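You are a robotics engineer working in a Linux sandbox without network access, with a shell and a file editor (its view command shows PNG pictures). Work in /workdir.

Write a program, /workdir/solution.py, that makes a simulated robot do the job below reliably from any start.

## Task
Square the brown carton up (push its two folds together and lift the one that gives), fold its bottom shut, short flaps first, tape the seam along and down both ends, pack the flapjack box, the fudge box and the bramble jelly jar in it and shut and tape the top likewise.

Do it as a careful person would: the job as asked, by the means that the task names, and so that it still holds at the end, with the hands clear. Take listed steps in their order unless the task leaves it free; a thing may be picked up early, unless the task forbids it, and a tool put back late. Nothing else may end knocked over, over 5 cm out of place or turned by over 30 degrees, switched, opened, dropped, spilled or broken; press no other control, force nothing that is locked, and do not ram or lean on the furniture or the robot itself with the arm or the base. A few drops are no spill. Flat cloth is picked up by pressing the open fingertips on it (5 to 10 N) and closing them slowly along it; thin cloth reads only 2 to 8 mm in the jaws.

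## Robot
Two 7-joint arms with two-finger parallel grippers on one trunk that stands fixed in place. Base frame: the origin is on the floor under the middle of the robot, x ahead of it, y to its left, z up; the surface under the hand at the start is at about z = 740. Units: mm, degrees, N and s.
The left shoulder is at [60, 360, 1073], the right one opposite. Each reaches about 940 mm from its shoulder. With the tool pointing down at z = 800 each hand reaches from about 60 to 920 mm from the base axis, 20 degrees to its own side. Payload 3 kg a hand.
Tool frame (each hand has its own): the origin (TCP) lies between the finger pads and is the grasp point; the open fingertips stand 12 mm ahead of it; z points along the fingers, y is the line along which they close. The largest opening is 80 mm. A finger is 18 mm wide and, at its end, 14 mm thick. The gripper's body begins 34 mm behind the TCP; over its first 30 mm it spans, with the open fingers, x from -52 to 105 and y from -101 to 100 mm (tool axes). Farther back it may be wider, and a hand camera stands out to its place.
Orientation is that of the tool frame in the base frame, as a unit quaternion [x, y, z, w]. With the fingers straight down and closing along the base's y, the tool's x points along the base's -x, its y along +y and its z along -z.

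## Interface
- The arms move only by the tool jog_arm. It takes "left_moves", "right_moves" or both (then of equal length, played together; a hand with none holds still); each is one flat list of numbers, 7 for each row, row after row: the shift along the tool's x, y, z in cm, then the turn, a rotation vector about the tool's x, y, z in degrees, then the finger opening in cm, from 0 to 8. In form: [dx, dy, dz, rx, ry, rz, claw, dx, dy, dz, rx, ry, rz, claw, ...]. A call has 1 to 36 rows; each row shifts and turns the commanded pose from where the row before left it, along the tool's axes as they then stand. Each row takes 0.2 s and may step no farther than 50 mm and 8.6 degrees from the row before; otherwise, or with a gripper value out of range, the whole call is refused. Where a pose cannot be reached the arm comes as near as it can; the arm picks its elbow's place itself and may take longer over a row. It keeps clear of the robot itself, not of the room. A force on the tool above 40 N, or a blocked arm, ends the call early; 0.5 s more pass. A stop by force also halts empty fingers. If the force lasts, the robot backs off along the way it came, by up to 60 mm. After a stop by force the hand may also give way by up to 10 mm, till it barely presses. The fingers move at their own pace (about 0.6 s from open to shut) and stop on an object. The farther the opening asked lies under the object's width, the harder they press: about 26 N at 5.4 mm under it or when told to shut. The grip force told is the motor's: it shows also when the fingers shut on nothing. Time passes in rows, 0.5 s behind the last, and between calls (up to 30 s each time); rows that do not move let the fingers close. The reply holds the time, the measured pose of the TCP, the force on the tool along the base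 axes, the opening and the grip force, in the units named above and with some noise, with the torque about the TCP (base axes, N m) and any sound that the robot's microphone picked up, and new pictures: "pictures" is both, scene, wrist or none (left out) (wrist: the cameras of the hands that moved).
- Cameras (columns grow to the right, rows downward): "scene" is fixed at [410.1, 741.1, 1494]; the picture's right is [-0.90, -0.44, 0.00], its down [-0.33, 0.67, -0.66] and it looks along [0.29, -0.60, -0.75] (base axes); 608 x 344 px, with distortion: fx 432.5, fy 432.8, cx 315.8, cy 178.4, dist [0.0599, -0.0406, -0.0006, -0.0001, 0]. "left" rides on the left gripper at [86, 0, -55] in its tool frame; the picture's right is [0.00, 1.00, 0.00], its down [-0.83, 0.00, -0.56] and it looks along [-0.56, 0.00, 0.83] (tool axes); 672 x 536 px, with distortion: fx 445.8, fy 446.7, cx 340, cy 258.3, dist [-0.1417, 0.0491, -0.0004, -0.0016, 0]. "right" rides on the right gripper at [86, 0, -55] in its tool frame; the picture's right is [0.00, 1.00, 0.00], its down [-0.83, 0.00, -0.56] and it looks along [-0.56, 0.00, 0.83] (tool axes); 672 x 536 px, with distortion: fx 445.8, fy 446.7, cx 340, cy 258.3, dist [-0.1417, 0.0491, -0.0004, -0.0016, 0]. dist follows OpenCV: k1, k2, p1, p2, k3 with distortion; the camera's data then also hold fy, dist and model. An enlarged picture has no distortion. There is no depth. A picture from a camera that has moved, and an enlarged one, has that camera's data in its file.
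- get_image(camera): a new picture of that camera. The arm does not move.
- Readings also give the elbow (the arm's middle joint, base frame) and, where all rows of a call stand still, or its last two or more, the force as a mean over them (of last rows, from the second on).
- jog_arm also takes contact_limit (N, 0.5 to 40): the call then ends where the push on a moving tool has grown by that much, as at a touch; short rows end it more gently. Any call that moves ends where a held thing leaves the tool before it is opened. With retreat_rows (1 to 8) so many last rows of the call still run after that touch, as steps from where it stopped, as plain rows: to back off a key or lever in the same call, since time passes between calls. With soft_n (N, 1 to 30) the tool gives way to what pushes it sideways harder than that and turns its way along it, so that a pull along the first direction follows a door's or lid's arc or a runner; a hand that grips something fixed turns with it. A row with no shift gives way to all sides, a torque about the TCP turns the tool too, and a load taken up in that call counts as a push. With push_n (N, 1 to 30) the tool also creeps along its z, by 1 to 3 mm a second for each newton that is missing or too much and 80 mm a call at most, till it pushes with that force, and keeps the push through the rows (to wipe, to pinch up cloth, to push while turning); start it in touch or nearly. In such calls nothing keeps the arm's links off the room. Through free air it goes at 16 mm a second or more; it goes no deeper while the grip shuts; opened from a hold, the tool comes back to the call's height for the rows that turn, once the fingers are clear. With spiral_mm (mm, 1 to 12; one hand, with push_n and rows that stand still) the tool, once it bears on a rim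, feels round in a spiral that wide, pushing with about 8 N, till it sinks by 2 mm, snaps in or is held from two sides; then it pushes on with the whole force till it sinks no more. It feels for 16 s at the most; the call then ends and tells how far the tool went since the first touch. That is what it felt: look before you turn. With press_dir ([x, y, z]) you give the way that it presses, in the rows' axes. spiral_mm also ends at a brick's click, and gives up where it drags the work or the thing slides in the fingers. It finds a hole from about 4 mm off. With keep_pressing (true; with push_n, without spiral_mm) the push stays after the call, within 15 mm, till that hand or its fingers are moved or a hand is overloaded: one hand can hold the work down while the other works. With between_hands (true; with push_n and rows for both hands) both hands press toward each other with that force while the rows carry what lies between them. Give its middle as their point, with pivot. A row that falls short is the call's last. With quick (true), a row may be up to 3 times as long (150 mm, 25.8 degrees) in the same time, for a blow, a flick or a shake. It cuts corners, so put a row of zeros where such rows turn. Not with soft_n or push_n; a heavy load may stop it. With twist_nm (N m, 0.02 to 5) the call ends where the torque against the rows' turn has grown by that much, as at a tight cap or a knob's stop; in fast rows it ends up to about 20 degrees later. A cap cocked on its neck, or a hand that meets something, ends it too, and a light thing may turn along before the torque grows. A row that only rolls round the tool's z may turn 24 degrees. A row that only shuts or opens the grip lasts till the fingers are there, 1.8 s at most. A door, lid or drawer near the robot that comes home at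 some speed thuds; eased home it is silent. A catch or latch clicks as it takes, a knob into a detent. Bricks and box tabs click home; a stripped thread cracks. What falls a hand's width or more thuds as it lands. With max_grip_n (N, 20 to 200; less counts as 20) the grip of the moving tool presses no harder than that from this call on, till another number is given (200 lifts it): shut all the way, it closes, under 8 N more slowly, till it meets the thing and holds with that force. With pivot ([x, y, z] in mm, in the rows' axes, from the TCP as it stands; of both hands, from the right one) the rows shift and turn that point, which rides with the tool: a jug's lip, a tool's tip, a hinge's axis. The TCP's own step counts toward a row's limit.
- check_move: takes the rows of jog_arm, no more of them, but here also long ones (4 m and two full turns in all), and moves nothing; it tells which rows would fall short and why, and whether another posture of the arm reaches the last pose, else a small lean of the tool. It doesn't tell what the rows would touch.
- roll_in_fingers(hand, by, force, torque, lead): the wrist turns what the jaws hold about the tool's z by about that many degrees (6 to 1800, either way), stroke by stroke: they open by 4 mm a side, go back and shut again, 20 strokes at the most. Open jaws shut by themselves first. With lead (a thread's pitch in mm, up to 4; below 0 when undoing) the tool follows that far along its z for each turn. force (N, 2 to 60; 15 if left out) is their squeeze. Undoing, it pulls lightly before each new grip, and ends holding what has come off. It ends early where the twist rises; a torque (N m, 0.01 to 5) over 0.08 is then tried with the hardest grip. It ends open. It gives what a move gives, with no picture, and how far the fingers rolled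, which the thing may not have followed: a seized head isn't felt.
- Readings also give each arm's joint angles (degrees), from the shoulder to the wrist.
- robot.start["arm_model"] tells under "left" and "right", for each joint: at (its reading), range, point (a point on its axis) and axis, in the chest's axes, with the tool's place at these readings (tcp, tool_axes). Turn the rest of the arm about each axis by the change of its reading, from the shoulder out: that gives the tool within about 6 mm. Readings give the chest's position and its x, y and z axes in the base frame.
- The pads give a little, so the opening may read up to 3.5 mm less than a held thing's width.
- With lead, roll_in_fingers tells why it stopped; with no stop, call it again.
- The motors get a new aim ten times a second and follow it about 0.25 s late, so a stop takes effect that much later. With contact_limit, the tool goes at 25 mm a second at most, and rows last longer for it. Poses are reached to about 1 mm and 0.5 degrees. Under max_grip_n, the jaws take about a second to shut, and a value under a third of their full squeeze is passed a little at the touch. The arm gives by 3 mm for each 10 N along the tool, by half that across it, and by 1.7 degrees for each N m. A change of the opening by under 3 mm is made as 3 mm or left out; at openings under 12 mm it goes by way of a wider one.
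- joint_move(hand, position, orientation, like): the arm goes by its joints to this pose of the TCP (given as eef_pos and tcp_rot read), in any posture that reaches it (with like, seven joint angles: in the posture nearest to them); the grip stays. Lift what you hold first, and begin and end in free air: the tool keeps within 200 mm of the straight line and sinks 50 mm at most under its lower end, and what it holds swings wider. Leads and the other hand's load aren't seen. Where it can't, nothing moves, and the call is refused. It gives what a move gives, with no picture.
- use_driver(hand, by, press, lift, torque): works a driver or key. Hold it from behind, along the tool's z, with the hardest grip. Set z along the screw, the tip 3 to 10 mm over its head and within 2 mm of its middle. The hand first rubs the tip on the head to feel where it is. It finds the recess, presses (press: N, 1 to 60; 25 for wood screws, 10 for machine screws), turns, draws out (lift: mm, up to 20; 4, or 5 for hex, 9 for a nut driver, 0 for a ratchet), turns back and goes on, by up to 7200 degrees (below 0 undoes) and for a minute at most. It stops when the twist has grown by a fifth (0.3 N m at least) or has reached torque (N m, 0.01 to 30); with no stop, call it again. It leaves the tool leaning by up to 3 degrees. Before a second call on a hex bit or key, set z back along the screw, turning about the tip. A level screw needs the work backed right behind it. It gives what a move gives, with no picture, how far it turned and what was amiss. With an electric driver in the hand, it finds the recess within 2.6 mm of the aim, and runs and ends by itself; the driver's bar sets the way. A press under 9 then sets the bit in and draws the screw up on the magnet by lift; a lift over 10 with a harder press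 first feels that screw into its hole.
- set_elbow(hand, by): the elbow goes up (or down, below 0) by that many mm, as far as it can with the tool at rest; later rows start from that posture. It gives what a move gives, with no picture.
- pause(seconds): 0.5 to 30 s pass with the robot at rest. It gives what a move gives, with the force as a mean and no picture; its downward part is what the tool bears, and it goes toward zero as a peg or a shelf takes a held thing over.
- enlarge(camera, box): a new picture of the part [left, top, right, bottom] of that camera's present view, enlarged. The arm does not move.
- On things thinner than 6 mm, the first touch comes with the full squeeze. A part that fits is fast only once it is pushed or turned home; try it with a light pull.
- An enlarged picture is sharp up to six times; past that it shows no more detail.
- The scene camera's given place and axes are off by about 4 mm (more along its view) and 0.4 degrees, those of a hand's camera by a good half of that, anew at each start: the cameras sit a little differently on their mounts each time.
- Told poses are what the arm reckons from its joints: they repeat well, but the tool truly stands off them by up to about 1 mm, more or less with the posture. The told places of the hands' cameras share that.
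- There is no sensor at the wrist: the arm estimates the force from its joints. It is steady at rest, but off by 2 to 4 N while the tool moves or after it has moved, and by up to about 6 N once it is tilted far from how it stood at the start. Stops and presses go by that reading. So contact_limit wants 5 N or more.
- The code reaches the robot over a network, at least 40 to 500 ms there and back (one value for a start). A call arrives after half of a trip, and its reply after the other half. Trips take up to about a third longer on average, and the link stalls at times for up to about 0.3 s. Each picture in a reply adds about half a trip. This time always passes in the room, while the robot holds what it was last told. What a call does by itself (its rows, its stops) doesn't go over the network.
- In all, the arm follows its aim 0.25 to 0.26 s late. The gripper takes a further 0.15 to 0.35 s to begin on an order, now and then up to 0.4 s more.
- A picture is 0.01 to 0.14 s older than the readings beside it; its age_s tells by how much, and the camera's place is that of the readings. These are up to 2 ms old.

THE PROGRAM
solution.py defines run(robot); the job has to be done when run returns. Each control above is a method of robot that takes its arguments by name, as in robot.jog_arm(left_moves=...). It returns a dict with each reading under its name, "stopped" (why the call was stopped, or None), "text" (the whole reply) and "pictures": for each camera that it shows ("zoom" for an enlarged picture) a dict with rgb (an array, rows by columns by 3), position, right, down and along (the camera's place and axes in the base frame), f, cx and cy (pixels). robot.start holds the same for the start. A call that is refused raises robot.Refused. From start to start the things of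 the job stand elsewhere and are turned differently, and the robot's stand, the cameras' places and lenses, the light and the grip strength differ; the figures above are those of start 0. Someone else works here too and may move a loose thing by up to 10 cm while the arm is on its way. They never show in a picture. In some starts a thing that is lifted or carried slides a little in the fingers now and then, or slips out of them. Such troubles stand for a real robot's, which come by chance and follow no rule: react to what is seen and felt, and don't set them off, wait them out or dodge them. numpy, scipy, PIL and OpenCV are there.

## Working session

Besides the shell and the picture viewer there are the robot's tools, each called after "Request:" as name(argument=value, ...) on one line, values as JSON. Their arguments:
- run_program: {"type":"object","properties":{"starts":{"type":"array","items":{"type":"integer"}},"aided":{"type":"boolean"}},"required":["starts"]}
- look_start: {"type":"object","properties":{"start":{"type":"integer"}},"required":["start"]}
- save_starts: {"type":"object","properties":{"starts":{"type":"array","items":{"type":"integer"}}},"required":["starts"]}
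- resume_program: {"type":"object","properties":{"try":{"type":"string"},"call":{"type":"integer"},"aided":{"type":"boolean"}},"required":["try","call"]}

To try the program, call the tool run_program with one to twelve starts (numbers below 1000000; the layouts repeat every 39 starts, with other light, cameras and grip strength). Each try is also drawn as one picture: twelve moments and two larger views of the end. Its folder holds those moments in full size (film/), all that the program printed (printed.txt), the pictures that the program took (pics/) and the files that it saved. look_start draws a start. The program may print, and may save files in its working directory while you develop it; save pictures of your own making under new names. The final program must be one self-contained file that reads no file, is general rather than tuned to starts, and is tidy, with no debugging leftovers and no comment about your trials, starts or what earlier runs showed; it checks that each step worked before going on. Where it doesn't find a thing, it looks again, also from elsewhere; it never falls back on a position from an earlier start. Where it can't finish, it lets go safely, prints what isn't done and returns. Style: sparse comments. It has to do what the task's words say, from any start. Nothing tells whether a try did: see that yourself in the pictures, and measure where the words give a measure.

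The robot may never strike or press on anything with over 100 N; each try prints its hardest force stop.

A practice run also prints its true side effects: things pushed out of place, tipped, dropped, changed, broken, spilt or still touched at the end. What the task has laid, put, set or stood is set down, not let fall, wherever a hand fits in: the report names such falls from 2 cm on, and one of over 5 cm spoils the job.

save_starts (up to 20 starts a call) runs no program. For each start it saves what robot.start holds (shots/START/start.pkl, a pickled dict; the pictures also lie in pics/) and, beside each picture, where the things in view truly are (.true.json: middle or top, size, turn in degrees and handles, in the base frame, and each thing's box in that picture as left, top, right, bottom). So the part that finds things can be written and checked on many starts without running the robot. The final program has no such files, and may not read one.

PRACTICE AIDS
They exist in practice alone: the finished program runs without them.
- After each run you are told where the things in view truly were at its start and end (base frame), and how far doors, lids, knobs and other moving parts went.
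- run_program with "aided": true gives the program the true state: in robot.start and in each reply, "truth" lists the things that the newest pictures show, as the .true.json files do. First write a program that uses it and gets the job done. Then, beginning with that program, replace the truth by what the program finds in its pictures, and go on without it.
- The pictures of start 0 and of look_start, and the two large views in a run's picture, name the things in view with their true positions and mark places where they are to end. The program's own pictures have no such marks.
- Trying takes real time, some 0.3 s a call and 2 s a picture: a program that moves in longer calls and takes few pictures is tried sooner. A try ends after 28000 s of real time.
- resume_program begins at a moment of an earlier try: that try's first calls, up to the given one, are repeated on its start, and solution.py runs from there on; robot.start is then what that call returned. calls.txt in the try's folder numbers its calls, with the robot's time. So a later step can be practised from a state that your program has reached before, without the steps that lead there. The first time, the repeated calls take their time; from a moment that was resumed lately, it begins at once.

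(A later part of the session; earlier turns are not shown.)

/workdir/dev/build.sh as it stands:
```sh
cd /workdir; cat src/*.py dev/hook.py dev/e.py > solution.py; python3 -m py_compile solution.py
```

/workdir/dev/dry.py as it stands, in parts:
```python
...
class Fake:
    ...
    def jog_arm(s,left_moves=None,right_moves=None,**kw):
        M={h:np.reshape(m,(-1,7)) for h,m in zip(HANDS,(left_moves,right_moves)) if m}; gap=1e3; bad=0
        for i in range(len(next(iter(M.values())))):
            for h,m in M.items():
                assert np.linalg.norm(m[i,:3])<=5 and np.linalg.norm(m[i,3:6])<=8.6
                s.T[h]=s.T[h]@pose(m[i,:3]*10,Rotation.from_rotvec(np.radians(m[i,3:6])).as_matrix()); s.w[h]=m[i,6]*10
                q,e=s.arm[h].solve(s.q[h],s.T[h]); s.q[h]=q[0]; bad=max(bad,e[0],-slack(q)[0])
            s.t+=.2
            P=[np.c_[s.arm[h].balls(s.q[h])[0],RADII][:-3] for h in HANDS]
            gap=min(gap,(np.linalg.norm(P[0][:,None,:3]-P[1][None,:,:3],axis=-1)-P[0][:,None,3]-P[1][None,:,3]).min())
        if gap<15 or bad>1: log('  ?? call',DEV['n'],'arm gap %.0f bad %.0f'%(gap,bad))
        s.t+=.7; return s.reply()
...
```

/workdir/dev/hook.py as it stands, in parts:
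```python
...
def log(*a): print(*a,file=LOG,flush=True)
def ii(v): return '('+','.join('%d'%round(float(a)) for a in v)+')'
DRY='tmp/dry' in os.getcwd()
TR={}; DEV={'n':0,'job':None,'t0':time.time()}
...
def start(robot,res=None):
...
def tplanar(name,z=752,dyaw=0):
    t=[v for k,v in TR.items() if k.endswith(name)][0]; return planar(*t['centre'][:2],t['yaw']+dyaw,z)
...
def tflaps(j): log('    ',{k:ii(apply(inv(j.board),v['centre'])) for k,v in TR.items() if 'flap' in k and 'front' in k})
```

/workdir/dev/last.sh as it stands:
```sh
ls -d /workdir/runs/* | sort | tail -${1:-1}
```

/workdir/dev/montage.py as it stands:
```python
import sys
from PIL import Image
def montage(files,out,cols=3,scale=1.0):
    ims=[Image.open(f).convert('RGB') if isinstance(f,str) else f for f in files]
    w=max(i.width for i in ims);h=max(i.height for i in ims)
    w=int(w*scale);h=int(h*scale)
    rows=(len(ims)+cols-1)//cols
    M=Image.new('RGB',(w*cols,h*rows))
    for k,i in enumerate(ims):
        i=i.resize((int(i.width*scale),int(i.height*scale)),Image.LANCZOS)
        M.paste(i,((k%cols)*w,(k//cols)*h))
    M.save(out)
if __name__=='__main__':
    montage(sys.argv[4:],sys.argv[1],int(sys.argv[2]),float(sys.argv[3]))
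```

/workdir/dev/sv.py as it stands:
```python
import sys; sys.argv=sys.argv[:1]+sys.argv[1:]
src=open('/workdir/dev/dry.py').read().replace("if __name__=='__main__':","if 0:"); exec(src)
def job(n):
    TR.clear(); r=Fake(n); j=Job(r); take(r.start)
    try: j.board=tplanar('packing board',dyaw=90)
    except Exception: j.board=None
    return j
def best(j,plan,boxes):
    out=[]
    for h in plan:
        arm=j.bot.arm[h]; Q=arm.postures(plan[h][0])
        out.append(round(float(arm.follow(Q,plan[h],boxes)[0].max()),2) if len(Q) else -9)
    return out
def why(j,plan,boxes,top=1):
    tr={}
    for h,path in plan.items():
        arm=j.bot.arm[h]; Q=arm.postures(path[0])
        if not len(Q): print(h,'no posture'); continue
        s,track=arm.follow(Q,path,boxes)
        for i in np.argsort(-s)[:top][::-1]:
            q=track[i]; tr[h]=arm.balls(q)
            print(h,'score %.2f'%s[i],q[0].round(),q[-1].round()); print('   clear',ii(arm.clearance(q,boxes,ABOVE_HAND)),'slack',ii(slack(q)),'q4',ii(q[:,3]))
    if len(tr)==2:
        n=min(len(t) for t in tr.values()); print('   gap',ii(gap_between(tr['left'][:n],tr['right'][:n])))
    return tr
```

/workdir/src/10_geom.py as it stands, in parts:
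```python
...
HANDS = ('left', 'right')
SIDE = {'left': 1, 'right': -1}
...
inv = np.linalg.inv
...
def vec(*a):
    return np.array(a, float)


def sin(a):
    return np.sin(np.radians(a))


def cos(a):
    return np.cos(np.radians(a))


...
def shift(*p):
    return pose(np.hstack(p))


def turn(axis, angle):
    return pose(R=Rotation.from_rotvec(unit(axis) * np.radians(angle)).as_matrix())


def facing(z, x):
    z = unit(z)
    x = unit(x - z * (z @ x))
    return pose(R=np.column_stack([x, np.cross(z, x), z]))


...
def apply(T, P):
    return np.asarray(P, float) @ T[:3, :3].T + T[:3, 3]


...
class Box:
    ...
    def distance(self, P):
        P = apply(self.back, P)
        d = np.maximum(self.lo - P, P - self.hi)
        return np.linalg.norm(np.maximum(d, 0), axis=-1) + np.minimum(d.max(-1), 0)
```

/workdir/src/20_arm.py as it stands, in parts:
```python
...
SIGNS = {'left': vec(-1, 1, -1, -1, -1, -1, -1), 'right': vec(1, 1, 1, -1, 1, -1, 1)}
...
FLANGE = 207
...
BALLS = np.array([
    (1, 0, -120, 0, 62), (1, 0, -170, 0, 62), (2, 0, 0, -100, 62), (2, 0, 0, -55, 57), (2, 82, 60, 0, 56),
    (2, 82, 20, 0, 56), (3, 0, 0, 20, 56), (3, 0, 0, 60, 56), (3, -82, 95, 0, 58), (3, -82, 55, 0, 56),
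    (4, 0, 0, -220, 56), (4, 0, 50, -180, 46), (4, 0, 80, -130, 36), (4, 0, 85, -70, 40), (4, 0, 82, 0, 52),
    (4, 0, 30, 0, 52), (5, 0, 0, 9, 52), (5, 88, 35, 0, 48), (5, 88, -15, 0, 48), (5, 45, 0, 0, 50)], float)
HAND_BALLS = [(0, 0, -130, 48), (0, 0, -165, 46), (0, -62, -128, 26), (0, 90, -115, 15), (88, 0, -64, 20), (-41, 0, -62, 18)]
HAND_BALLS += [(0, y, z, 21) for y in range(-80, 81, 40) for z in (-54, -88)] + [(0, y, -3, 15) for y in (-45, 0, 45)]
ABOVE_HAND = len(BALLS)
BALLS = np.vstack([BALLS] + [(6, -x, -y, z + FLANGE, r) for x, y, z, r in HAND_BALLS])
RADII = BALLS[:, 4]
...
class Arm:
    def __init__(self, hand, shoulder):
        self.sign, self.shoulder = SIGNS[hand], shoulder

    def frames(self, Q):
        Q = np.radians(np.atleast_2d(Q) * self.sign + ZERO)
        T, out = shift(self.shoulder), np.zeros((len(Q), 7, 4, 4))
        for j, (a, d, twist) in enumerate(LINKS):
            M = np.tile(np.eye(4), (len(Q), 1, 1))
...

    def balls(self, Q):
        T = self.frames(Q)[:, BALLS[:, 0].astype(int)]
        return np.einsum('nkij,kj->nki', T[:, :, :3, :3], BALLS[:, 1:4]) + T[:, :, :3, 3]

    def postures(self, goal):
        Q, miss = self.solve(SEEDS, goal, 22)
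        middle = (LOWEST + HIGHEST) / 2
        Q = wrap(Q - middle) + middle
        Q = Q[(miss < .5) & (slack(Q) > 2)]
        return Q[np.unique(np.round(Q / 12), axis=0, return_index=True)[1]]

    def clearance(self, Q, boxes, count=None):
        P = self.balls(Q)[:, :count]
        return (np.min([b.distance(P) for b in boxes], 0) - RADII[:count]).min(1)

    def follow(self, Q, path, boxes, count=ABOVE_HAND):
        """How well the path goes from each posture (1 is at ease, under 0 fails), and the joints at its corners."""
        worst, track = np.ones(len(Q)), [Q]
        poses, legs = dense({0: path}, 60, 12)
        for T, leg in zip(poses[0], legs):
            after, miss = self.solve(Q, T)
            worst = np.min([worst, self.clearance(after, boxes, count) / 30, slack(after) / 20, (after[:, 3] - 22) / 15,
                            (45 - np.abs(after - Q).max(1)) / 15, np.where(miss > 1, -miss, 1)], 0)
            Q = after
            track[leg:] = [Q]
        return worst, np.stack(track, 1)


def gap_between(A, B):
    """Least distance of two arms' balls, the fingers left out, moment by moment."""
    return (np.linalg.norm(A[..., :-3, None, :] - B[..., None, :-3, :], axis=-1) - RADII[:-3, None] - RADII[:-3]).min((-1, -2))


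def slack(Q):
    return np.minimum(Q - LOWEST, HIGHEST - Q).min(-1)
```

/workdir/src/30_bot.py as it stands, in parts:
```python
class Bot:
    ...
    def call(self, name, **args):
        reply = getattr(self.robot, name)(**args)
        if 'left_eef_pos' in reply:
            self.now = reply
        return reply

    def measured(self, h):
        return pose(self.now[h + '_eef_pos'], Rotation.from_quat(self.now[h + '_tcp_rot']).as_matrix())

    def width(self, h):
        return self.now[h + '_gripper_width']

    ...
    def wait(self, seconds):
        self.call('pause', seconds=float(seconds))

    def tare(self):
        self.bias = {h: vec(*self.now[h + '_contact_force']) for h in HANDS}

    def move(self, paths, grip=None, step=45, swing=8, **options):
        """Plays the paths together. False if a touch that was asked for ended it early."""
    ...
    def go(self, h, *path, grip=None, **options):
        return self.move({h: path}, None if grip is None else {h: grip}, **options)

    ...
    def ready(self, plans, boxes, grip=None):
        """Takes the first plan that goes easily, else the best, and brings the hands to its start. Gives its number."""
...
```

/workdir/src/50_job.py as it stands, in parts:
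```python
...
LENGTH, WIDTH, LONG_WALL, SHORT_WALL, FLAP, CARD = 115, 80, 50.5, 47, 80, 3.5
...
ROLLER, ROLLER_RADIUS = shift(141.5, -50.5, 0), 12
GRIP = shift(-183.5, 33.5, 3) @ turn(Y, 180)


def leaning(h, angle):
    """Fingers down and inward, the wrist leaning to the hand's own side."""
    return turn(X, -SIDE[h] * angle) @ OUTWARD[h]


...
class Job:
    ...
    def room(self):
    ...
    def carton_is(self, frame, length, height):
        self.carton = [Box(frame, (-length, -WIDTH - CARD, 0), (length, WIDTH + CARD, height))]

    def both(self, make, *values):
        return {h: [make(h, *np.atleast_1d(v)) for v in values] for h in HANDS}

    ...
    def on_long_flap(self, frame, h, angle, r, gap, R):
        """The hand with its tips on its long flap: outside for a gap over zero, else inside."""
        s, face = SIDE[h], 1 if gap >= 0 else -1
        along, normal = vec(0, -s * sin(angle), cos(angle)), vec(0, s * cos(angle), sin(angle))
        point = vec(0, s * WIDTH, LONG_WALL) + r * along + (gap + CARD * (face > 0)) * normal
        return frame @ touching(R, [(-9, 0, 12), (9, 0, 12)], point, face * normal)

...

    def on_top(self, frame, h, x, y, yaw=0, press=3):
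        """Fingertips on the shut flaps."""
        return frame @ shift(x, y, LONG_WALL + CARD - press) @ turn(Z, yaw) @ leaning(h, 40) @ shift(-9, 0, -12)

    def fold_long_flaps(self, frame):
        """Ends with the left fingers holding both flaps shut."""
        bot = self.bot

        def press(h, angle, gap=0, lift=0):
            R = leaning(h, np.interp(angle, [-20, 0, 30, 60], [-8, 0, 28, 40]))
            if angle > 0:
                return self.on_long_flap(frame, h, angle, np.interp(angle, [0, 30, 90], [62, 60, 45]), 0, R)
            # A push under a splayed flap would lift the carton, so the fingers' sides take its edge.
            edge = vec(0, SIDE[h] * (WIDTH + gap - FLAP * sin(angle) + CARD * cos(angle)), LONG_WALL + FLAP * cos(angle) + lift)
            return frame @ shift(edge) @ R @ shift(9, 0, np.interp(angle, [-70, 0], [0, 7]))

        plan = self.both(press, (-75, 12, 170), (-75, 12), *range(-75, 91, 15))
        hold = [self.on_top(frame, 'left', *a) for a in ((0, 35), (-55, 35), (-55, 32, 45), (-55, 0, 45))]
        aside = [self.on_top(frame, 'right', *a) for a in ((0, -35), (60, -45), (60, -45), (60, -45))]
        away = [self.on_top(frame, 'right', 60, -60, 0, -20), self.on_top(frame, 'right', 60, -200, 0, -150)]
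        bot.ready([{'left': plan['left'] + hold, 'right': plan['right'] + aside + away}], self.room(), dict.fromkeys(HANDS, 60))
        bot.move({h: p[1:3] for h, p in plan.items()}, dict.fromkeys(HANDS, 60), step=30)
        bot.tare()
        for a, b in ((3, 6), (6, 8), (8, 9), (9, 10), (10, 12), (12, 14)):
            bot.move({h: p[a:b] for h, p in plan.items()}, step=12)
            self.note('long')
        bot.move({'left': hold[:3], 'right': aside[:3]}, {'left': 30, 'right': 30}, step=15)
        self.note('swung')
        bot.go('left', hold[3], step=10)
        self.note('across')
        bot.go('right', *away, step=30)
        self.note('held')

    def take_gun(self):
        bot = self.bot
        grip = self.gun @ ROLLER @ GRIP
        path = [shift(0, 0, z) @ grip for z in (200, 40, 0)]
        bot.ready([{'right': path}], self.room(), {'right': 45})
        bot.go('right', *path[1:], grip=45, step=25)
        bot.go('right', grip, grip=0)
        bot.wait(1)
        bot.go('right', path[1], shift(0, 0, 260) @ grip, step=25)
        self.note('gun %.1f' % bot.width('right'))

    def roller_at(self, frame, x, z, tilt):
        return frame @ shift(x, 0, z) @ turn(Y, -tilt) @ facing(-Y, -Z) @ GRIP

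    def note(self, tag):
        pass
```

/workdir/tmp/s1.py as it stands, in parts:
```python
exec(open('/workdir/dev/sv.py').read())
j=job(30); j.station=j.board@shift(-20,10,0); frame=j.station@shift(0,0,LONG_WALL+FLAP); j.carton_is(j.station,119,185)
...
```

```bash
cd /workdir
python3 - <<'E'
s=open('src/50_job.py').read()
a=s.index("    def on_top"); b=s.index("    def take_gun")
s=s[:a]+'''    def fold_long_flaps(self, frame):
        bot = self.bot

        def press(h, angle, gap=0, lift=0):
            R = leaning(h, np.interp(angle, [-20, 0, 30, 60], [-8, 0, 28, 40]))
            if angle > 0:
                return shift(0, 0, lift) @ self.on_long_flap(frame, h, angle, 58, gap, R)
            # A push under a splayed flap would lift the carton, so the fingers' sides take its edge.
            edge = vec(0, SIDE[h] * (WIDTH + gap - FLAP * sin(angle) + CARD * cos(angle)), LONG_WALL + FLAP * cos(angle) + lift)
            return frame @ shift(edge) @ R @ shift(9, 0, np.interp(angle, [-70, 0], [1, 8]))

        plan = self.both(press, (-75, 12, 170), (-75, 12), *range(-75, 76, 15), 92)
        back = self.both(press, 75, 60, 45, (30, 8), (30, 70, 70))
        bot.ready([{h: plan[h] + back[h] for h in HANDS}], self.room(), dict.fromkeys(HANDS, 60))
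        bot.move({h: p[1:3] for h, p in plan.items()}, dict.fromkeys(HANDS, 60), step=30)
        bot.tare()
        bot.move({h: p[3:] for h, p in plan.items()}, step=12)
        self.note('long')
        bot.wait(3)
        bot.move(back, step=25)
        self.note('rest')

    def holding(self, frame, height, x=-65, y=0):
        """The left fingers astride the seam, this high over the shut flaps."""
        return frame @ shift(x, y, LONG_WALL + CARD + height) @ turn(Y, -25) @ facing(-Z, -X) @ shift(-9, 0, -12)

    def hold_flaps(self, frame):
        bot = self.bot
        path = [self.holding(frame, z) for z in (130, 60, -4)]
        bot.ready([{'left': path}], self.room(), {'left': 80})
        bot.go('left', path[1], grip=80)
        bot.go('left', path[2], step=10)
        self.note('held')

'''+s[b:]
open('src/50_job.py','w').write(s)
E
cat > dev/e.py <<'E'
def experiment(robot):
    j=start(robot,None if DRY else ('031_start30',51)); b=j.bot
    if DRY: j.board=tplanar('packing board',dyaw=90); j.station=j.board@shift(-20,10,0)
    j.gun=tplanar('tape gun',z=781)
    j.carton_is(j.station,119,261)
    frame=j.station@shift(0,0,LONG_WALL+FLAP)
    j.fold_long_flaps(frame); tflaps(j)
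    j.carton_is(j.station,119,240)
    j.take_gun()
    j.hold_flaps(frame)
    if not DRY and min(TR[n+' bottom flap']['now'] for n in ('front','back'))<80: return
    j.carton_is(j.station,119,185)
    b.ready([{'right':[j.roller_at(frame,x,z,t) for x,z,t in ((145,130,0),(145,4,-10),(130,4,-10),(130,66,-10),(40,66,-10))]}],j.room())
    j.note('ready'); b.call('get_image',camera='scene')
E
sh dev/build.sh; python3 dev/dry.py 30 | cut -c1-150 | grep -v "e(0"
```

```text
    ready 0 [0.24] [None, array([ 19.,   8.,   5., 100.,  -8.,  75., -64.])]
     {'front bottom flap': '(-91,100,2)', 'front top flap': '(91,100,2)'}
    ready 0 [1.0] [None, array([ 42.,   6., -36., 126.,   4.,  49.,  -1.])]
    ready 0 [1.0] [None, None]
    ready 0 [1.0] [None, None]
end call 16 real 2 s
```

```bash
cd /workdir && python3 - <<'E'
s=open('src/20_arm.py').read()
a=s.index("HAND_BALLS ="); b=s.index("SEEDS =")
s=s[:a]+'''# Balls in the tool frame.
HAND_BALLS = [(0, 0, -130, 48), (0, 0, -165, 46), (0, -62, -128, 26), (0, 90, -115, 15), (88, 0, -64, 20), (-41, 0, -62, 18)]
HAND_BALLS += [(0, y, z, 21) for y in range(-80, 81, 40) for z in (-54, -88)]
FINGER_BALLS = [(0, y, -3, 15) for y in (-45, 0, 45)]
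'''+s[b:]
s=s.replace('''        self.sign, self.shoulder = SIGNS[hand], shoulder
''','''        self.sign, self.shoulder = SIGNS[hand], shoulder
        self.carry([])

    def carry(self, load):
        self.shape = np.vstack([BALLS] + [(6, -x, -y, z + FLANGE, r) for x, y, z, r in HAND_BALLS + load + FINGER_BALLS])
''')
a=s.index("    def balls"); b=s.index("    def postures")
s=s[:a]+'''    def balls(self, Q):
        T = self.frames(Q)[:, self.shape[:, 0].astype(int)]
        P = np.einsum('nkij,kj->nki', T[:, :, :3, :3], self.shape[:, 1:4]) + T[:, :, :3, 3]
        return np.dstack([P, np.broadcast_to(self.shape[:, 4], P.shape[:2])])

'''+s[b:]
s=s.replace("return (np.min([b.distance(P) for b in boxes], 0) - RADII[:count]).min(1)","return (np.min([b.distance(P[..., :3]) for b in boxes], 0) - P[..., 3]).min(1)").replace("count=ABOVE_HAND","count=len(BALLS)")
a=s.index("    return (np.linalg.norm(A["); b=s.index("def slack")
s=s[:a]+'''    A, B = A[..., :-len(FINGER_BALLS), None, :], B[..., None, :-len(FINGER_BALLS), :]
    return (np.linalg.norm(A[..., :3] - B[..., :3], axis=-1) - A[..., 3] - B[..., 3]).min((-1, -2))


'''+s[b:]
open('src/20_arm.py','w').write(s)
s=open('dev/dry.py').read()
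s=s.replace("P=[np.c_[s.arm[h].balls(s.q[h])[0],RADII][:-3] for h in HANDS]","P=[s.arm[h].balls(s.q[h])[0][:-3] for h in HANDS]")
open('dev/dry.py','w').write(s)
s=open('dev/sv.py').read().replace("ABOVE_HAND","len(BALLS)"); open('dev/sv.py','w').write(s)
s=open('src/50_job.py').read()
s=s.replace("GRIP = shift(-183.5, 33.5, 3) @ turn(Y, 180)\n","GRIP = shift(-183.5, 33.5, 3) @ turn(Y, 180)\nGUN_BALLS = [(-77, 27, 3, 58), (-175, -30, 3, 30), (-135, -15, 3, 35), (95, 0, 3, 20)]\n")
s=s.replace("        self.note('gun %.1f'","        bot.arm['right'].carry(GUN_BALLS)\n        self.note('gun %.1f'")
open('src/50_job.py','w').write(s)
E
sed -i 's/((145,130,0),(145,4,-10)/((175,120,0),(145,4,-10)/' dev/e.py
sh dev/build.sh; python3 dev/dry.py 30 | cut -c1-150 | grep -v "e(0"
```

```text
    ready 0 [0.24] [None, array([ 19.,   8.,   5., 100.,  -8.,  75., -64.])]
     {'front bottom flap': '(-91,100,2)', 'front top flap': '(91,100,2)'}
    ready 0 [1.0] [None, array([ 42.,   6., -36., 126.,   4.,  49.,  -1.])]
    ready 0 [1.0] [None, None]
    ready 0 [1.0] [None, None]
end call 16 real 2 s
```

Request:
resume_program(try="031_start30", call=51, aided=true)

```text
start 30: the program ran to its end; ended at 214 s after 16 calls; force stops 0; side effects: treat box back bottom is still touched; treat box front bottom is still touched; treat gun is still touched; picture: runs/033_start30/film.png
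truly, at the start (base frame, mm): brown carton middle [632.0, 126.0, 754.0], turned -90.0 degrees; flapjack box middle [642.0, 387.0, 772.0], turned 146.0 degrees; brown carton inside top [587.0, 126.0, 835.0], turned -90.0 degrees; fudge box middle [484.0, 296.0, 770.0], turned 45.0 degrees; bramble jelly jar middle [773.0, 326.0, 783.0], turned 125.0 degrees; brown carton back wall middle [632.0, -34.0, 763.0], turned to 178.0 degrees (shut 90.0, open 0.0); brown carton back bottom flap middle [541.0, -34.0, 763.0], turned to 0.0 degrees (shut 90.0, open 0.0); brown carton back top flap middle [723.0, -34.0, 763.0], turned to 0.0 degrees (shut 90.0, open 0.0); packing board middle [632.0, 26.0, 746.0], turned -90.0 degrees; brown carton front bottom flap middle [541.0, 126.0, 754.0], turned to 0.0 degrees (shut 90.0, open 0.0); brown carton left wall middle [632.0, 161.0, 760.0], turned to 2.0 degrees (shut 90.0, open 0.0); brown carton front top flap middle [723.0, 126.0, 754.0], turned to 0.0 degrees (shut 90.0, open 0.0); brown carton left bottom flap middle [545.0, 161.0, 760.0], turned to 0.0 degrees (shut 90.0, open 0.0); brown carton left top flap middle [719.0, 161.0, 760.0], turned to 0.0 degrees (shut 90.0, open 0.0); blue tape gun middle [636.0, -277.0, 781.0], turned 5.0 degrees; apple middle [398.0, 754.0, 827.0], turned -160.0 degrees
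truly, at the end (base frame, mm): brown carton middle [614.0, 118.0, 883.0], turned 180.0 degrees; flapjack box middle [642.0, 387.0, 772.0], turned 146.0 degrees; brown carton inside top [614.0, 37.0, 928.0], turned 180.0 degrees; fudge box middle [484.0, 296.0, 770.0], turned 45.0 degrees; bramble jelly jar middle [773.0, 326.0, 783.0], turned 125.0 degrees; brown carton right bottom flap middle [536.0, 36.0, 926.0], turned to 95.3 degrees (shut 90.0, open 0.0); blue tape gun middle [838.0, 35.0, 1143.0], turned 64.0 degrees; brown carton back bottom flap middle [610.0, -5.0, 935.0], turned to 89.2 degrees (shut 90.0, open 0.0); brown carton front bottom flap middle [614.0, 78.0, 934.0], turned to 89.5 degrees (shut 90.0, open 0.0); brown carton right wall middle [495.0, 37.0, 883.0], turned to 88.6 degrees (shut 90.0, open 0.0); brown carton left bottom flap middle [688.0, 37.0, 928.0], turned to 93.7 degrees (shut 90.0, open 0.0); brown carton right top flap middle [496.0, 37.0, 796.0], turned to 0.2 degrees (shut 90.0, open 0.0); brown carton front top flap middle [614.0, 118.0, 792.0], turned to 0.9 degrees (shut 90.0, open 0.0); brown carton left wall middle [729.0, 36.0, 883.0], turned to 88.6 degrees (shut 90.0, open 0.0); packing board middle [632.0, 26.0, 746.0], turned -90.0 degrees; brown carton left top flap middle [729.0, 36.0, 796.0], turned to 0.0 degrees (shut 90.0, open 0.0)
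truly, parts that move: brown carton back wall turns from 90 (shut) to 0 (open) degrees: 178 at the start, 90.7 to 178 on the way, 91.4 at the end; brown carton back bottom flap turns from 90 (shut) to 0 (open) degrees: 0 at the start, -60.1 to 89.2 on the way, 89.2 at the end; brown carton back top flap turns from 90 (shut) to 0 (open) degrees: 0 at the start, 0 to 0.9 on the way, 0.8 at the end; brown carton front bottom flap turns from 90 (shut) to 0 (open) degrees: 0 at the start, -59.9 to 89.5 on the way, 89.5 at the end; brown carton left wall turns from 90 (shut) to 0 (open) degrees: 2 at the start, 2 to 89.3 on the way, 88.6 at the end; brown carton front top flap turns from 90 (shut) to 0 (open) degrees: 0 at the start, 0 to 1 on the way, 0.9 at the end; brown carton left bottom flap turns from 90 (shut) to 0 (open) degrees: 0 at the start, 0 to 93.9 on the way, 93.7 at the end; brown carton left top flap turns from 90 (shut) to 0 (open) degrees: 0 at the start, 0 to 0 on the way, 0 at the end
```

```bash
cd /workdir && cat $(sh dev/last.sh)/log.txt
```

```text
    ready 0 [1.0] [None, array([ 30.,   8.,  -7., 100.,  -7.,  75., -65.])]
55 183s long l e(0,2,3) F(2,1,6) r e(1,-2,3) F(-1,-4,7) | br(-18,92,131) ba(-21,-72,131) 180.0 90 bbf=89 fbf=89 lbf=94 lw=89 rbf=95 rw=89
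57 189s rest l e(-1,1,0) F(2,-2,0) r e(0,-1,0) F(0,1,0) | br(-18,92,131) ba(-22,-72,131) 180.0 90 bbf=43 fbf=43 lbf=94 lw=89 rbf=95 rw=89
     {'front bottom flap': '(-18,64,212)', 'front top flap': '(-18,91,40)'}
    ready 0 [0.37] [None, array([ 32.,   6., -28., 126.,   4.,  49.,  -2.])]
62 201s gun 21.8 l e(0,1,0) F(2,-1,0) r e(0,0,-1) F(-1,1,-3) | br(-18,92,131) ba(-22,-72,131) 180.0 90 bbf=43 fbf=43 lbf=94 lw=89 rbf=95 rw=89
    ready 0 [1.0] [array([129., -37., -82., 122., -65.,  62.,  76.]), None]
65 209s held l e(0,-1,4) F(2,-1,11) r e(-1,0,-1) F(0,1,-3) | br(-18,92,131) ba(-22,-71,131) 180.0 90 bbf=89 fbf=89 lbf=94 lw=89 rbf=95 rw=89
    ready 0 [0.95] [None, array([ 21.,  56., -13.,  45., 103.,  79.,  80.])]
66 214s ready l e(0,-1,4) F(2,-2,10) r e(0,0,-1) F(-2,0,-3) | br(-18,92,131) ba(-22,-71,131) 180.0 90 bbf=89 fbf=90 lbf=94 lw=89 rbf=95 rw=89
  ! 67 get_image  {'taken': ''}
end call 67 real 95 s
```

View /workdir/runs/033_start30/film.png

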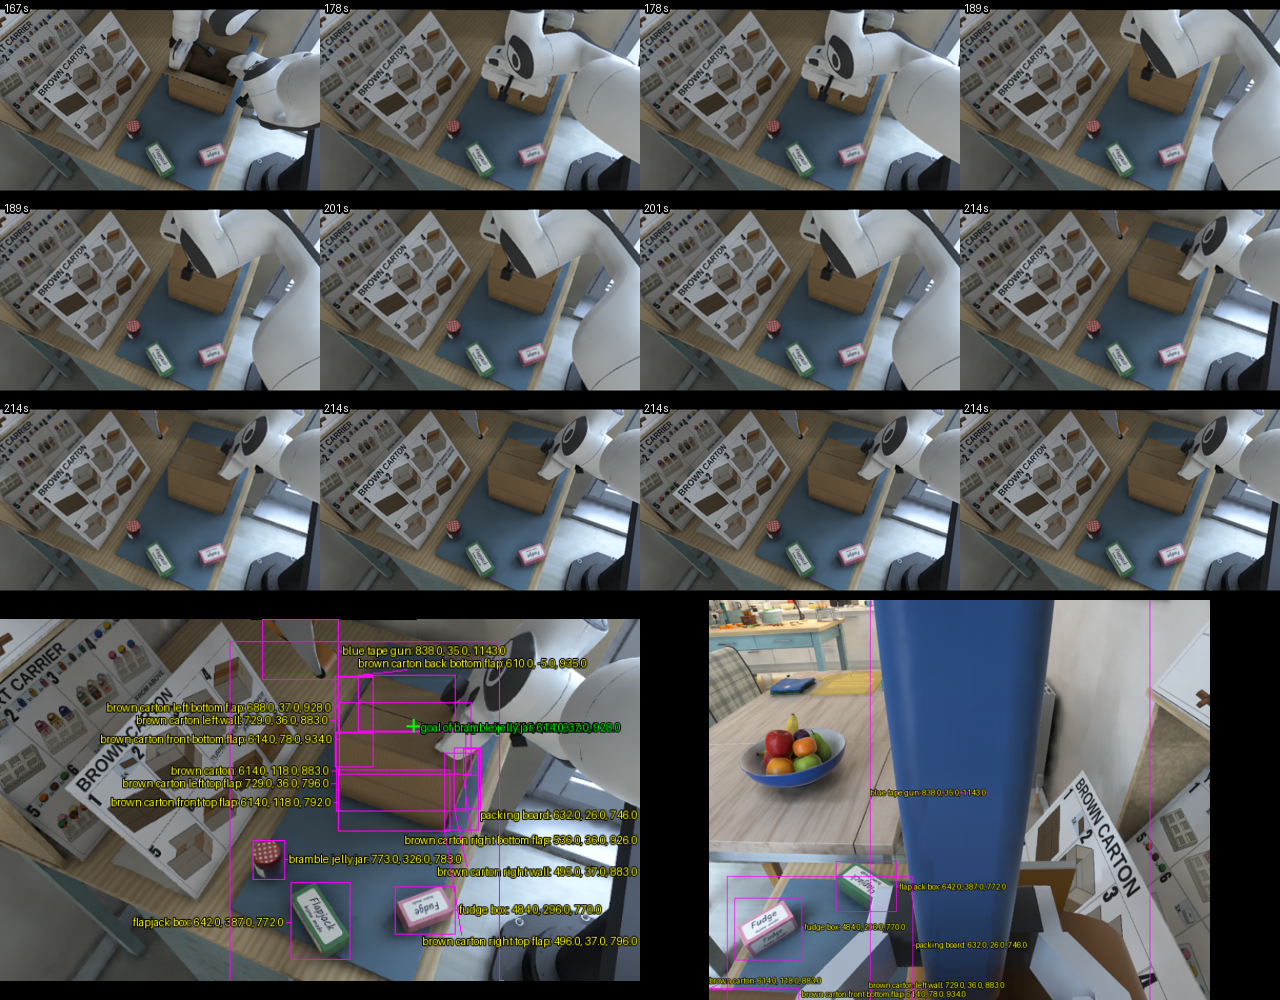

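```bash
cd /workdir
cat > dev/e.py <<'E'
def experiment(robot):
    j=start(robot,('033_start30',67)); b=j.bot
    frame=j.station@shift(0,0,LONG_WALL+FLAP); b.arm['right'].carry(GUN_BALLS)
    known=set(TR)
    def R(x,z,t): return j.roller_at(frame,x,z,t)
    def nt(tag,pic=False):
        if pic: b.call('enlarge',camera='scene',box=[270,0,490,200])
        j.note(tag); g=TR['blue tape gun']
        log('      gun',ii(apply(inv(b.measured('right')),g['centre'])),'T',b.now['right_wrist_torque'],{k:v for k,v in TR.items() if k not in known and 'carton' not in k and 'flap' not in k and 'wall' not in k},{k:v for k,v in g.items() if k not in('name','centre','box','size')})
    b.go('right',R(145,4,-10),step=25); b.tare(); nt('near')
    b.go('right',R(127,4,-10),step=5); nt('touch')
    b.go('right',R(127,46,-10),step=8); nt('up',1)
    b.go('right',R(125,56,-10),R(119,62,-10),R(110,64,-10),step=5); nt('corner')
    b.go('right',R(40,64,-10),step=10); nt('along',1)
    b.go('left',j.holding(frame,70),j.holding(frame,150,-100,200),step=25); nt('left off',1)
    b.go('right',R(-40,64,10),R(-108,64,40),step=10); nt('along',1)
    b.go('right',R(-117,61,50),R(-123,55,58),R(-125,46,65),step=5); nt('corner')
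    b.go('right',R(-125,0,70),step=8); nt('down',1)
    b.go('right',R(-125,0,46),step=8,swing=4); nt('cut',1)
    b.go('right',R(-200,0,46),step=8); nt('off',1)
    log(b.now['text'])
E
sh dev/build.sh
```

```text
(no output)
```

Request:
resume_program(try="033_start30", call=67, aided=true)

```text
start 30: the program ran to its end; ended at 248 s after 18 calls; force stops 0; side effects: treat gun is still touched; picture: runs/034_start30/film.png
truly, at the start (base frame, mm): brown carton middle [632.0, 126.0, 754.0], turned -90.0 degrees; flapjack box middle [642.0, 387.0, 772.0], turned 146.0 degrees; brown carton inside top [587.0, 126.0, 835.0], turned -90.0 degrees; fudge box middle [484.0, 296.0, 770.0], turned 45.0 degrees; bramble jelly jar middle [773.0, 326.0, 783.0], turned 125.0 degrees; brown carton back wall middle [632.0, -34.0, 763.0], turned to 178.0 degrees (shut 90.0, open 0.0); brown carton back bottom flap middle [541.0, -34.0, 763.0], turned to 0.0 degrees (shut 90.0, open 0.0); brown carton back top flap middle [723.0, -34.0, 763.0], turned to 0.0 degrees (shut 90.0, open 0.0); packing board middle [632.0, 26.0, 746.0], turned -90.0 degrees; brown carton front bottom flap middle [541.0, 126.0, 754.0], turned to 0.0 degrees (shut 90.0, open 0.0); brown carton left wall middle [632.0, 161.0, 760.0], turned to 2.0 degrees (shut 90.0, open 0.0); brown carton front top flap middle [723.0, 126.0, 754.0], turned to 0.0 degrees (shut 90.0, open 0.0); brown carton left bottom flap middle [545.0, 161.0, 760.0], turned to 0.0 degrees (shut 90.0, open 0.0); brown carton left top flap middle [719.0, 161.0, 760.0], turned to 0.0 degrees (shut 90.0, open 0.0); blue tape gun middle [636.0, -277.0, 781.0], turned 5.0 degrees; apple middle [398.0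, 754.0, 827.0], turned -160.0 degrees
truly, at the end (base frame, mm): brown carton middle [589.0, 119.0, 901.0], turned 180.0 degrees; flapjack box middle [642.0, 387.0, 772.0], turned 146.0 degrees; brown carton inside top [581.0, 37.0, 945.0], turned 180.0 degrees; fudge box middle [484.0, 296.0, 770.0], turned 45.0 degrees; bramble jelly jar middle [773.0, 326.0, 783.0], turned 125.0 degrees; blue tape gun middle [352.0, 37.0, 1039.0], turned 1.0 degrees; brown carton front bottom flap middle [580.0, 79.0, 951.0], turned to 90.4 degrees (shut 90.0, open 0.0); brown carton right wall middle [472.0, 37.0, 880.0], turned to 88.6 degrees (shut 90.0, open 0.0); brown carton left bottom flap middle [654.0, 38.0, 958.0], turned to 93.7 degrees (shut 90.0, open 0.0); brown carton back bottom flap middle [576.0, -4.0, 950.0], turned to 90.5 degrees (shut 90.0, open 0.0); brown carton right top flap middle [487.0, 37.0, 794.0], turned to 0.2 degrees (shut 90.0, open 0.0); brown carton back wall middle [585.0, -45.0, 901.0], turned to 91.4 degrees (shut 90.0, open 0.0); brown carton front top flap middle [605.0, 118.0, 811.0], turned to 1.0 degrees (shut 90.0, open 0.0); brown carton left wall middle [702.0, 37.0, 922.0], turned to 88.6 degrees (shut 90.0, open 0.0); brown carton left top flap middle [717.0, 37.0, 835.0], turned to 0.0 degrees (shut 90.0, open 0.0); packing board middle [632.0, 26.0, 746.0], turned -90.0 degrees
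truly, parts that move: brown carton back wall turns from 90 (shut) to 0 (open) degrees: 178 at the start, 90.7 to 178 on the way, 91.4 at the end; brown carton back bottom flap turns from 90 (shut) to 0 (open) degrees: 0 at the start, -60.1 to 90.5 on the way, 90.5 at the end; brown carton back top flap turns from 90 (shut) to 0 (open) degrees: 0 at the start, 0 to 0.9 on the way, 0.7 at the end; brown carton front bottom flap turns from 90 (shut) to 0 (open) degrees: 0 at the start, -59.9 to 90.4 on the way, 90.4 at the end; brown carton left wall turns from 90 (shut) to 0 (open) degrees: 2 at the start, 2 to 89.3 on the way, 88.6 at the end; brown carton front top flap turns from 90 (shut) to 0 (open) degrees: 0 at the start, 0 to 1 on the way, 1 at the end; brown carton left bottom flap turns from 90 (shut) to 0 (open) degrees: 0 at the start, 0 to 93.9 on the way, 93.7 at the end; brown carton left top flap turns from 90 (shut) to 0 (open) degrees: 0 at the start, 0 to 0 on the way, 0 at the end
```

```bash
cd /workdir && D=$(sh dev/last.sh); cut -c1-260 $D/log.txt; ls $D/pics
```

```text
68 216s near l e(0,-1,4) F(0,0,0) r e(0,-1,1) F(0,0,0) | br(-18,92,131) ba(-22,-71,131) 180.0 90 bbf=89 fbf=90 lbf=94 lw=89 rbf=95 rw=89
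      gun (-42,18,4) T [-0.1, -0.14, -0.24] {} {'yaw': 173.0, 'tilt': 91, 'foot_top_z': [855.0, 1180.0], 'handles': [[831.0, 34.0, 1113.0]]}
69 217s touch l e(0,-1,4) F(0,0,-1) r e(0,0,0) F(2,1,-2) | br(-18,92,131) ba(-22,-71,131) 180.0 90 bbf=89 fbf=90 lbf=94 lw=89 rbf=95 rw=89
      gun (-42,18,3) T [0.26, -0.57, -0.21] {} {'yaw': 173.0, 'tilt': 91, 'foot_top_z': [855.0, 1179.0], 'handles': [[813.0, 35.0, 1112.0]]}
71 219s up l e(-1,-1,4) F(-1,0,0) r e(1,0,0) F(1,1,0) | br(-18,92,131) ba(-22,-71,131) 180.0 90 bbf=89 fbf=90 lbf=94 lw=89 rbf=95 rw=89
      gun (-42,18,3) T [-0.13, -0.75, -0.19] {} {'yaw': 173.0, 'tilt': 91, 'foot_top_z': [897.0, 1221.0], 'handles': [[813.0, 34.0, 1154.0]]}
  ! 72 jog_arm  {'heard': 'rip'}
72 221s corner l e(-1,-1,3) F(0,0,-3) r e(0,0,1) F(2,1,5) | br(-18,92,131) ba(-22,-71,131) 180.0 90 bbf=90 fbf=90 lbf=94 lw=89 rbf=95 rw=89
      gun (-42,18,4) T [0.03, 0.13, -0.11] {} {'yaw': 173.0, 'tilt': 91, 'foot_top_z': [915.0, 1240.0], 'handles': [[796.0, 35.0, 1173.0]]}
  ! 73 jog_arm  {'heard': 'rip'}
74 224s along l e(-1,-1,3) F(0,0,-3) r e(1,0,1) F(1,2,5) | br(-18,92,131) ba(-22,-71,131) 180.0 90 bbf=90 fbf=90 lbf=94 lw=89 rbf=95 rw=89
      gun (-43,17,3) T [0.02, 0.04, -0.01] {} {'yaw': 173.0, 'tilt': 91, 'foot_top_z': [914.0, 1240.0], 'handles': [[727.0, 34.0, 1172.0]]}
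  ! 75 jog_arm  {'heard': 'rip'}
76 227s left off l e(0,0,0) F(-1,1,-12) r e(1,0,1) F(1,2,4) | br(-18,92,131) ba(-22,-71,131) 180.0 90 bbf=90 fbf=90 lbf=94 lw=89 rbf=95 rw=89
      gun (-43,17,4) T [-0.24, 0.14, -0.09] {} {'yaw': 174.0, 'tilt': 91, 'foot_top_z': [915.0, 1240.0], 'handles': [[727.0, 35.0, 1172.0]]}
  ! 77 jog_arm  {'heard': 'rip, rip, rip, rip'}
78 234s along l e(0,0,0) F(0,0,-13) r e(1,0,0) F(1,1,2) | br(-18,92,131) ba(-22,-71,131) 180.0 90 bbf=90 fbf=90 lbf=94 lw=89 rbf=95 rw=89
      gun (-42,18,3) T [0.21, -0.17, 0.04] {} {'yaw': 1.0, 'tilt': 90, 'foot_top_z': [930.0, 1246.0], 'handles': [[380.0, 35.0, 1148.0]]}
79 240s corner l e(-1,0,0) F(1,0,-12) r e(0,0,2) F(-1,0,9) | br(-18,92,131) ba(-22,-71,131) 180.0 90 bbf=90 fbf=90 lbf=94 lw=89 rbf=95 rw=89
      gun (-41,20,3) T [-0.19, -1.08, -0.06] {} {'yaw': 1.0, 'tilt': 90, 'foot_top_z': [932.0, 1151.0], 'handles': [[286.0, 35.0, 1056.0]]}
81 242s down l e(-1,0,0) F(-1,1,-12) r e(0,1,3) F(1,0,9) | br(-18,92,131) ba(-22,-71,131) 180.0 90 bbf=90 fbf=90 lbf=94 lw=89 rbf=95 rw=89
      gun (-37,30,3) T [-0.04, -1.47, 0.09] {} {'yaw': 1.0, 'tilt': 90, 'foot_top_z': [934.0, 1060.0], 'handles': [[277.0, 35.0, 980.0]]}
  ! 82 jog_arm  {'heard': 'rip, rip'}
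83 245s cut l e(-1,0,0) F(0,1,-12) r e(0,1,4) F(-2,1,10) | br(-18,92,131) ba(-22,-71,131) 180.0 90 bbf=90 fbf=90 lbf=94 lw=89 rbf=95 rw=89
      gun (-36,34,3) T [0.28, -1.7, -0.08] {} {'yaw': 1.0, 'tilt': 91, 'foot_top_z': [932.0, 1148.0], 'handles': [[333.0, 35.0, 1053.0]]}
  ! 84 jog_arm  {'heard': 'rip'}
85 248s off l e(-1,0,0) F(0,0,-11) r e(0,0,3) F(-1,2,8) | br(-43,93,149) ba(-47,-71,149) 180.0 90 bbf=90 fbf=90 lbf=94 lw=89 rbf=95 rw=89
      gun (-35,34,3) T [-0.05, -1.39, -0.16] {} {'yaw': 1.0, 'tilt': 90, 'foot_top_z': [929.0, 1148.0], 'handles': [[258.0, 35.0, 1053.0]]}
time: 248.0
left_eef_pos: [514.5, 235.8, 1101.2]
left_tcp_rot: [-0.001, 0.976, -0.001, 0.216]
left_contact_force: [0.5, 0.4, 0.0]
left_wrist_torque: [-0.02, -0.09, 0.18]
left_gripper_width: 80.1
left_grasp_force: 0.0
left_joint angles: [85.8, -53.3, -58.2, 142.5, -66.6, 63.9, 61.5]
left_elbow: [113.1, 592.0, 1297.2]
right_eef_pos: [303.5, 33.4, 1037.5]
right_tcp_rot: [0.252, 0.661, 0.66, -0.254]
right_contact_force: [-1.8, -1.7, 5.1]
right_wrist_torque: [-0.05, -1.39, -0.16]
right_gripper_width: 30.9
right_grasp_force: 27.1
right_joint angles: [39.8, -13.7, 2.1, 161.8, 127.3, 69.8, -22.9]
right_elbow: [61.8, -353.9, 1400.1]
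right joints allow a turn about the tool's z of: [140.0, -190.0]
chest position: [-0.1, -0.0, 1073.0]
chest axes: [[1.0, 0.0, 0.0001], [0.0, 1.0, 0.0], [-0.0001, 0.0, 1.0]]
heard: rip
end call 85 real 172 s
096_scene.json
096_scene.png
100_zoom.json
100_zoom.png
103_zoom.json
103_zoom.png
106_zoom.json
106_zoom.png
108_zoom.json
108_zoom.png
112_zoom.json
112_zoom.png
114_zoom.json
114_zoom.png
116_zoom.json
116_zoom.png
```

```bash
cd /workdir && D=$(sh dev/last.sh); python3 dev/montage.py tmp/m.png 4 0.55 $D/pics/*zoom.png; python3 -c "
from PIL import Image; print(Image.open('$D/pics/100_zoom.png').size, Image.open('tmp/m.png').size)"
```

```text
(608, 346) (1336, 380)
```

View /workdir/tmp/m.png

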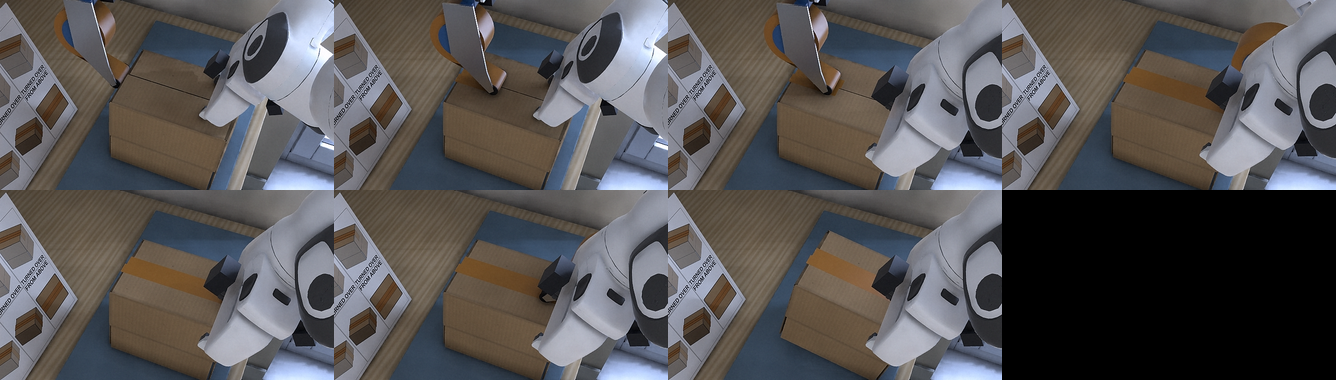

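```bash
cd /workdir && D=$(sh dev/last.sh); python3 dev/montage.py tmp/m.png 2 1 $D/pics/100_zoom.png $D/pics/103_zoom.png $D/pics/112_zoom.png $D/pics/116_zoom.png; ls $D/film
```

```text
00_167s.png
01_178s.png
02_178s.png
03_189s.png
04_201s.png
05_214s.png
06_214s.png
07_214s.png
08_227s.png
09_240s.png
10_240s.png
11_248s.png
```

View /workdir/tmp/m.png

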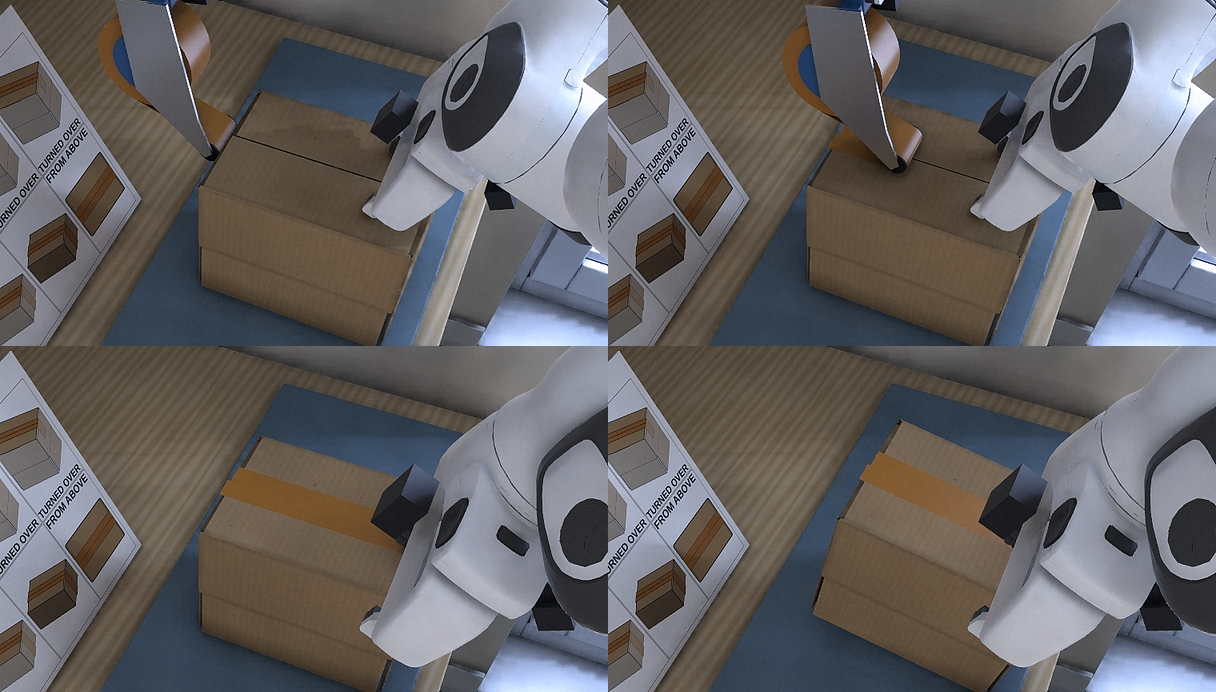

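```bash
cd /workdir
cat > dev/e.py <<'E'
def experiment(robot):
    j=start(robot,('033_start30',67)); b=j.bot
    frame=j.station@shift(0,0,LONG_WALL+FLAP); b.arm['right'].carry(GUN_BALLS)
    def R(x,z,t): return j.roller_at(frame,x,z,t)
    def nt(tag,pic=False):
        if pic: b.call('enlarge',camera='scene',box=[290,20,450,160])
        j.note(tag); g=TR['blue tape gun']
        log('      gun',ii(apply(inv(b.measured('right')),g['centre'])),'T',b.now['right_wrist_torque'],b.width('right'))
    b.go('left',j.holding(frame,-7))
    b.go('right',R(145,14,-22),step=25); b.tare(); nt('near')
    b.go('right',R(125,14,-22),step=5); nt('touch')
    b.go('right',R(123,14,-22),step=5); nt('touch')
    b.go('right',R(123,44,-22),step=6); nt('up',1)
    b.go('right',R(123,56,-20),R(118,62,-15),R(110,64,-10),step=5); nt('corner')
    b.go('right',R(40,64,-10),step=10); nt('along',1)
    side=lambda z,y=55: frame@shift(30,y,54+z)@leaning('left',40)@shift(-9,0,-12)
    b.go('left',j.holding(frame,50),j.holding(frame,60,-70,110),side(40,110),side(15),grip=40,step=25); b.go('left',side(-5),step=8); nt('left side')
    b.go('right',R(-40,64,10),R(-108,64,30),step=10); nt('along')
    b.go('right',R(-121,64,40),R(-130,56,52),R(-133,44,65),step=5); nt('corner')
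    b.go('right',R(-129,38,70),step=5); nt('in')
    b.go('right',R(-129,0,70),step=8); nt('down',1)
    b.go('right',R(-130,0,56),step=8,swing=4); nt('56')
    b.go('right',R(-130,0,46),step=8,swing=4); nt('46')
    b.go('right',R(-131,0,38),step=8,swing=4); nt('38')
    b.go('right',R(-145,0,38),step=8); nt('off',1)
    b.go('right',R(-175,30,38),step=8); nt('off',1)
E
sh dev/build.sh
```

```text
(no output)
```

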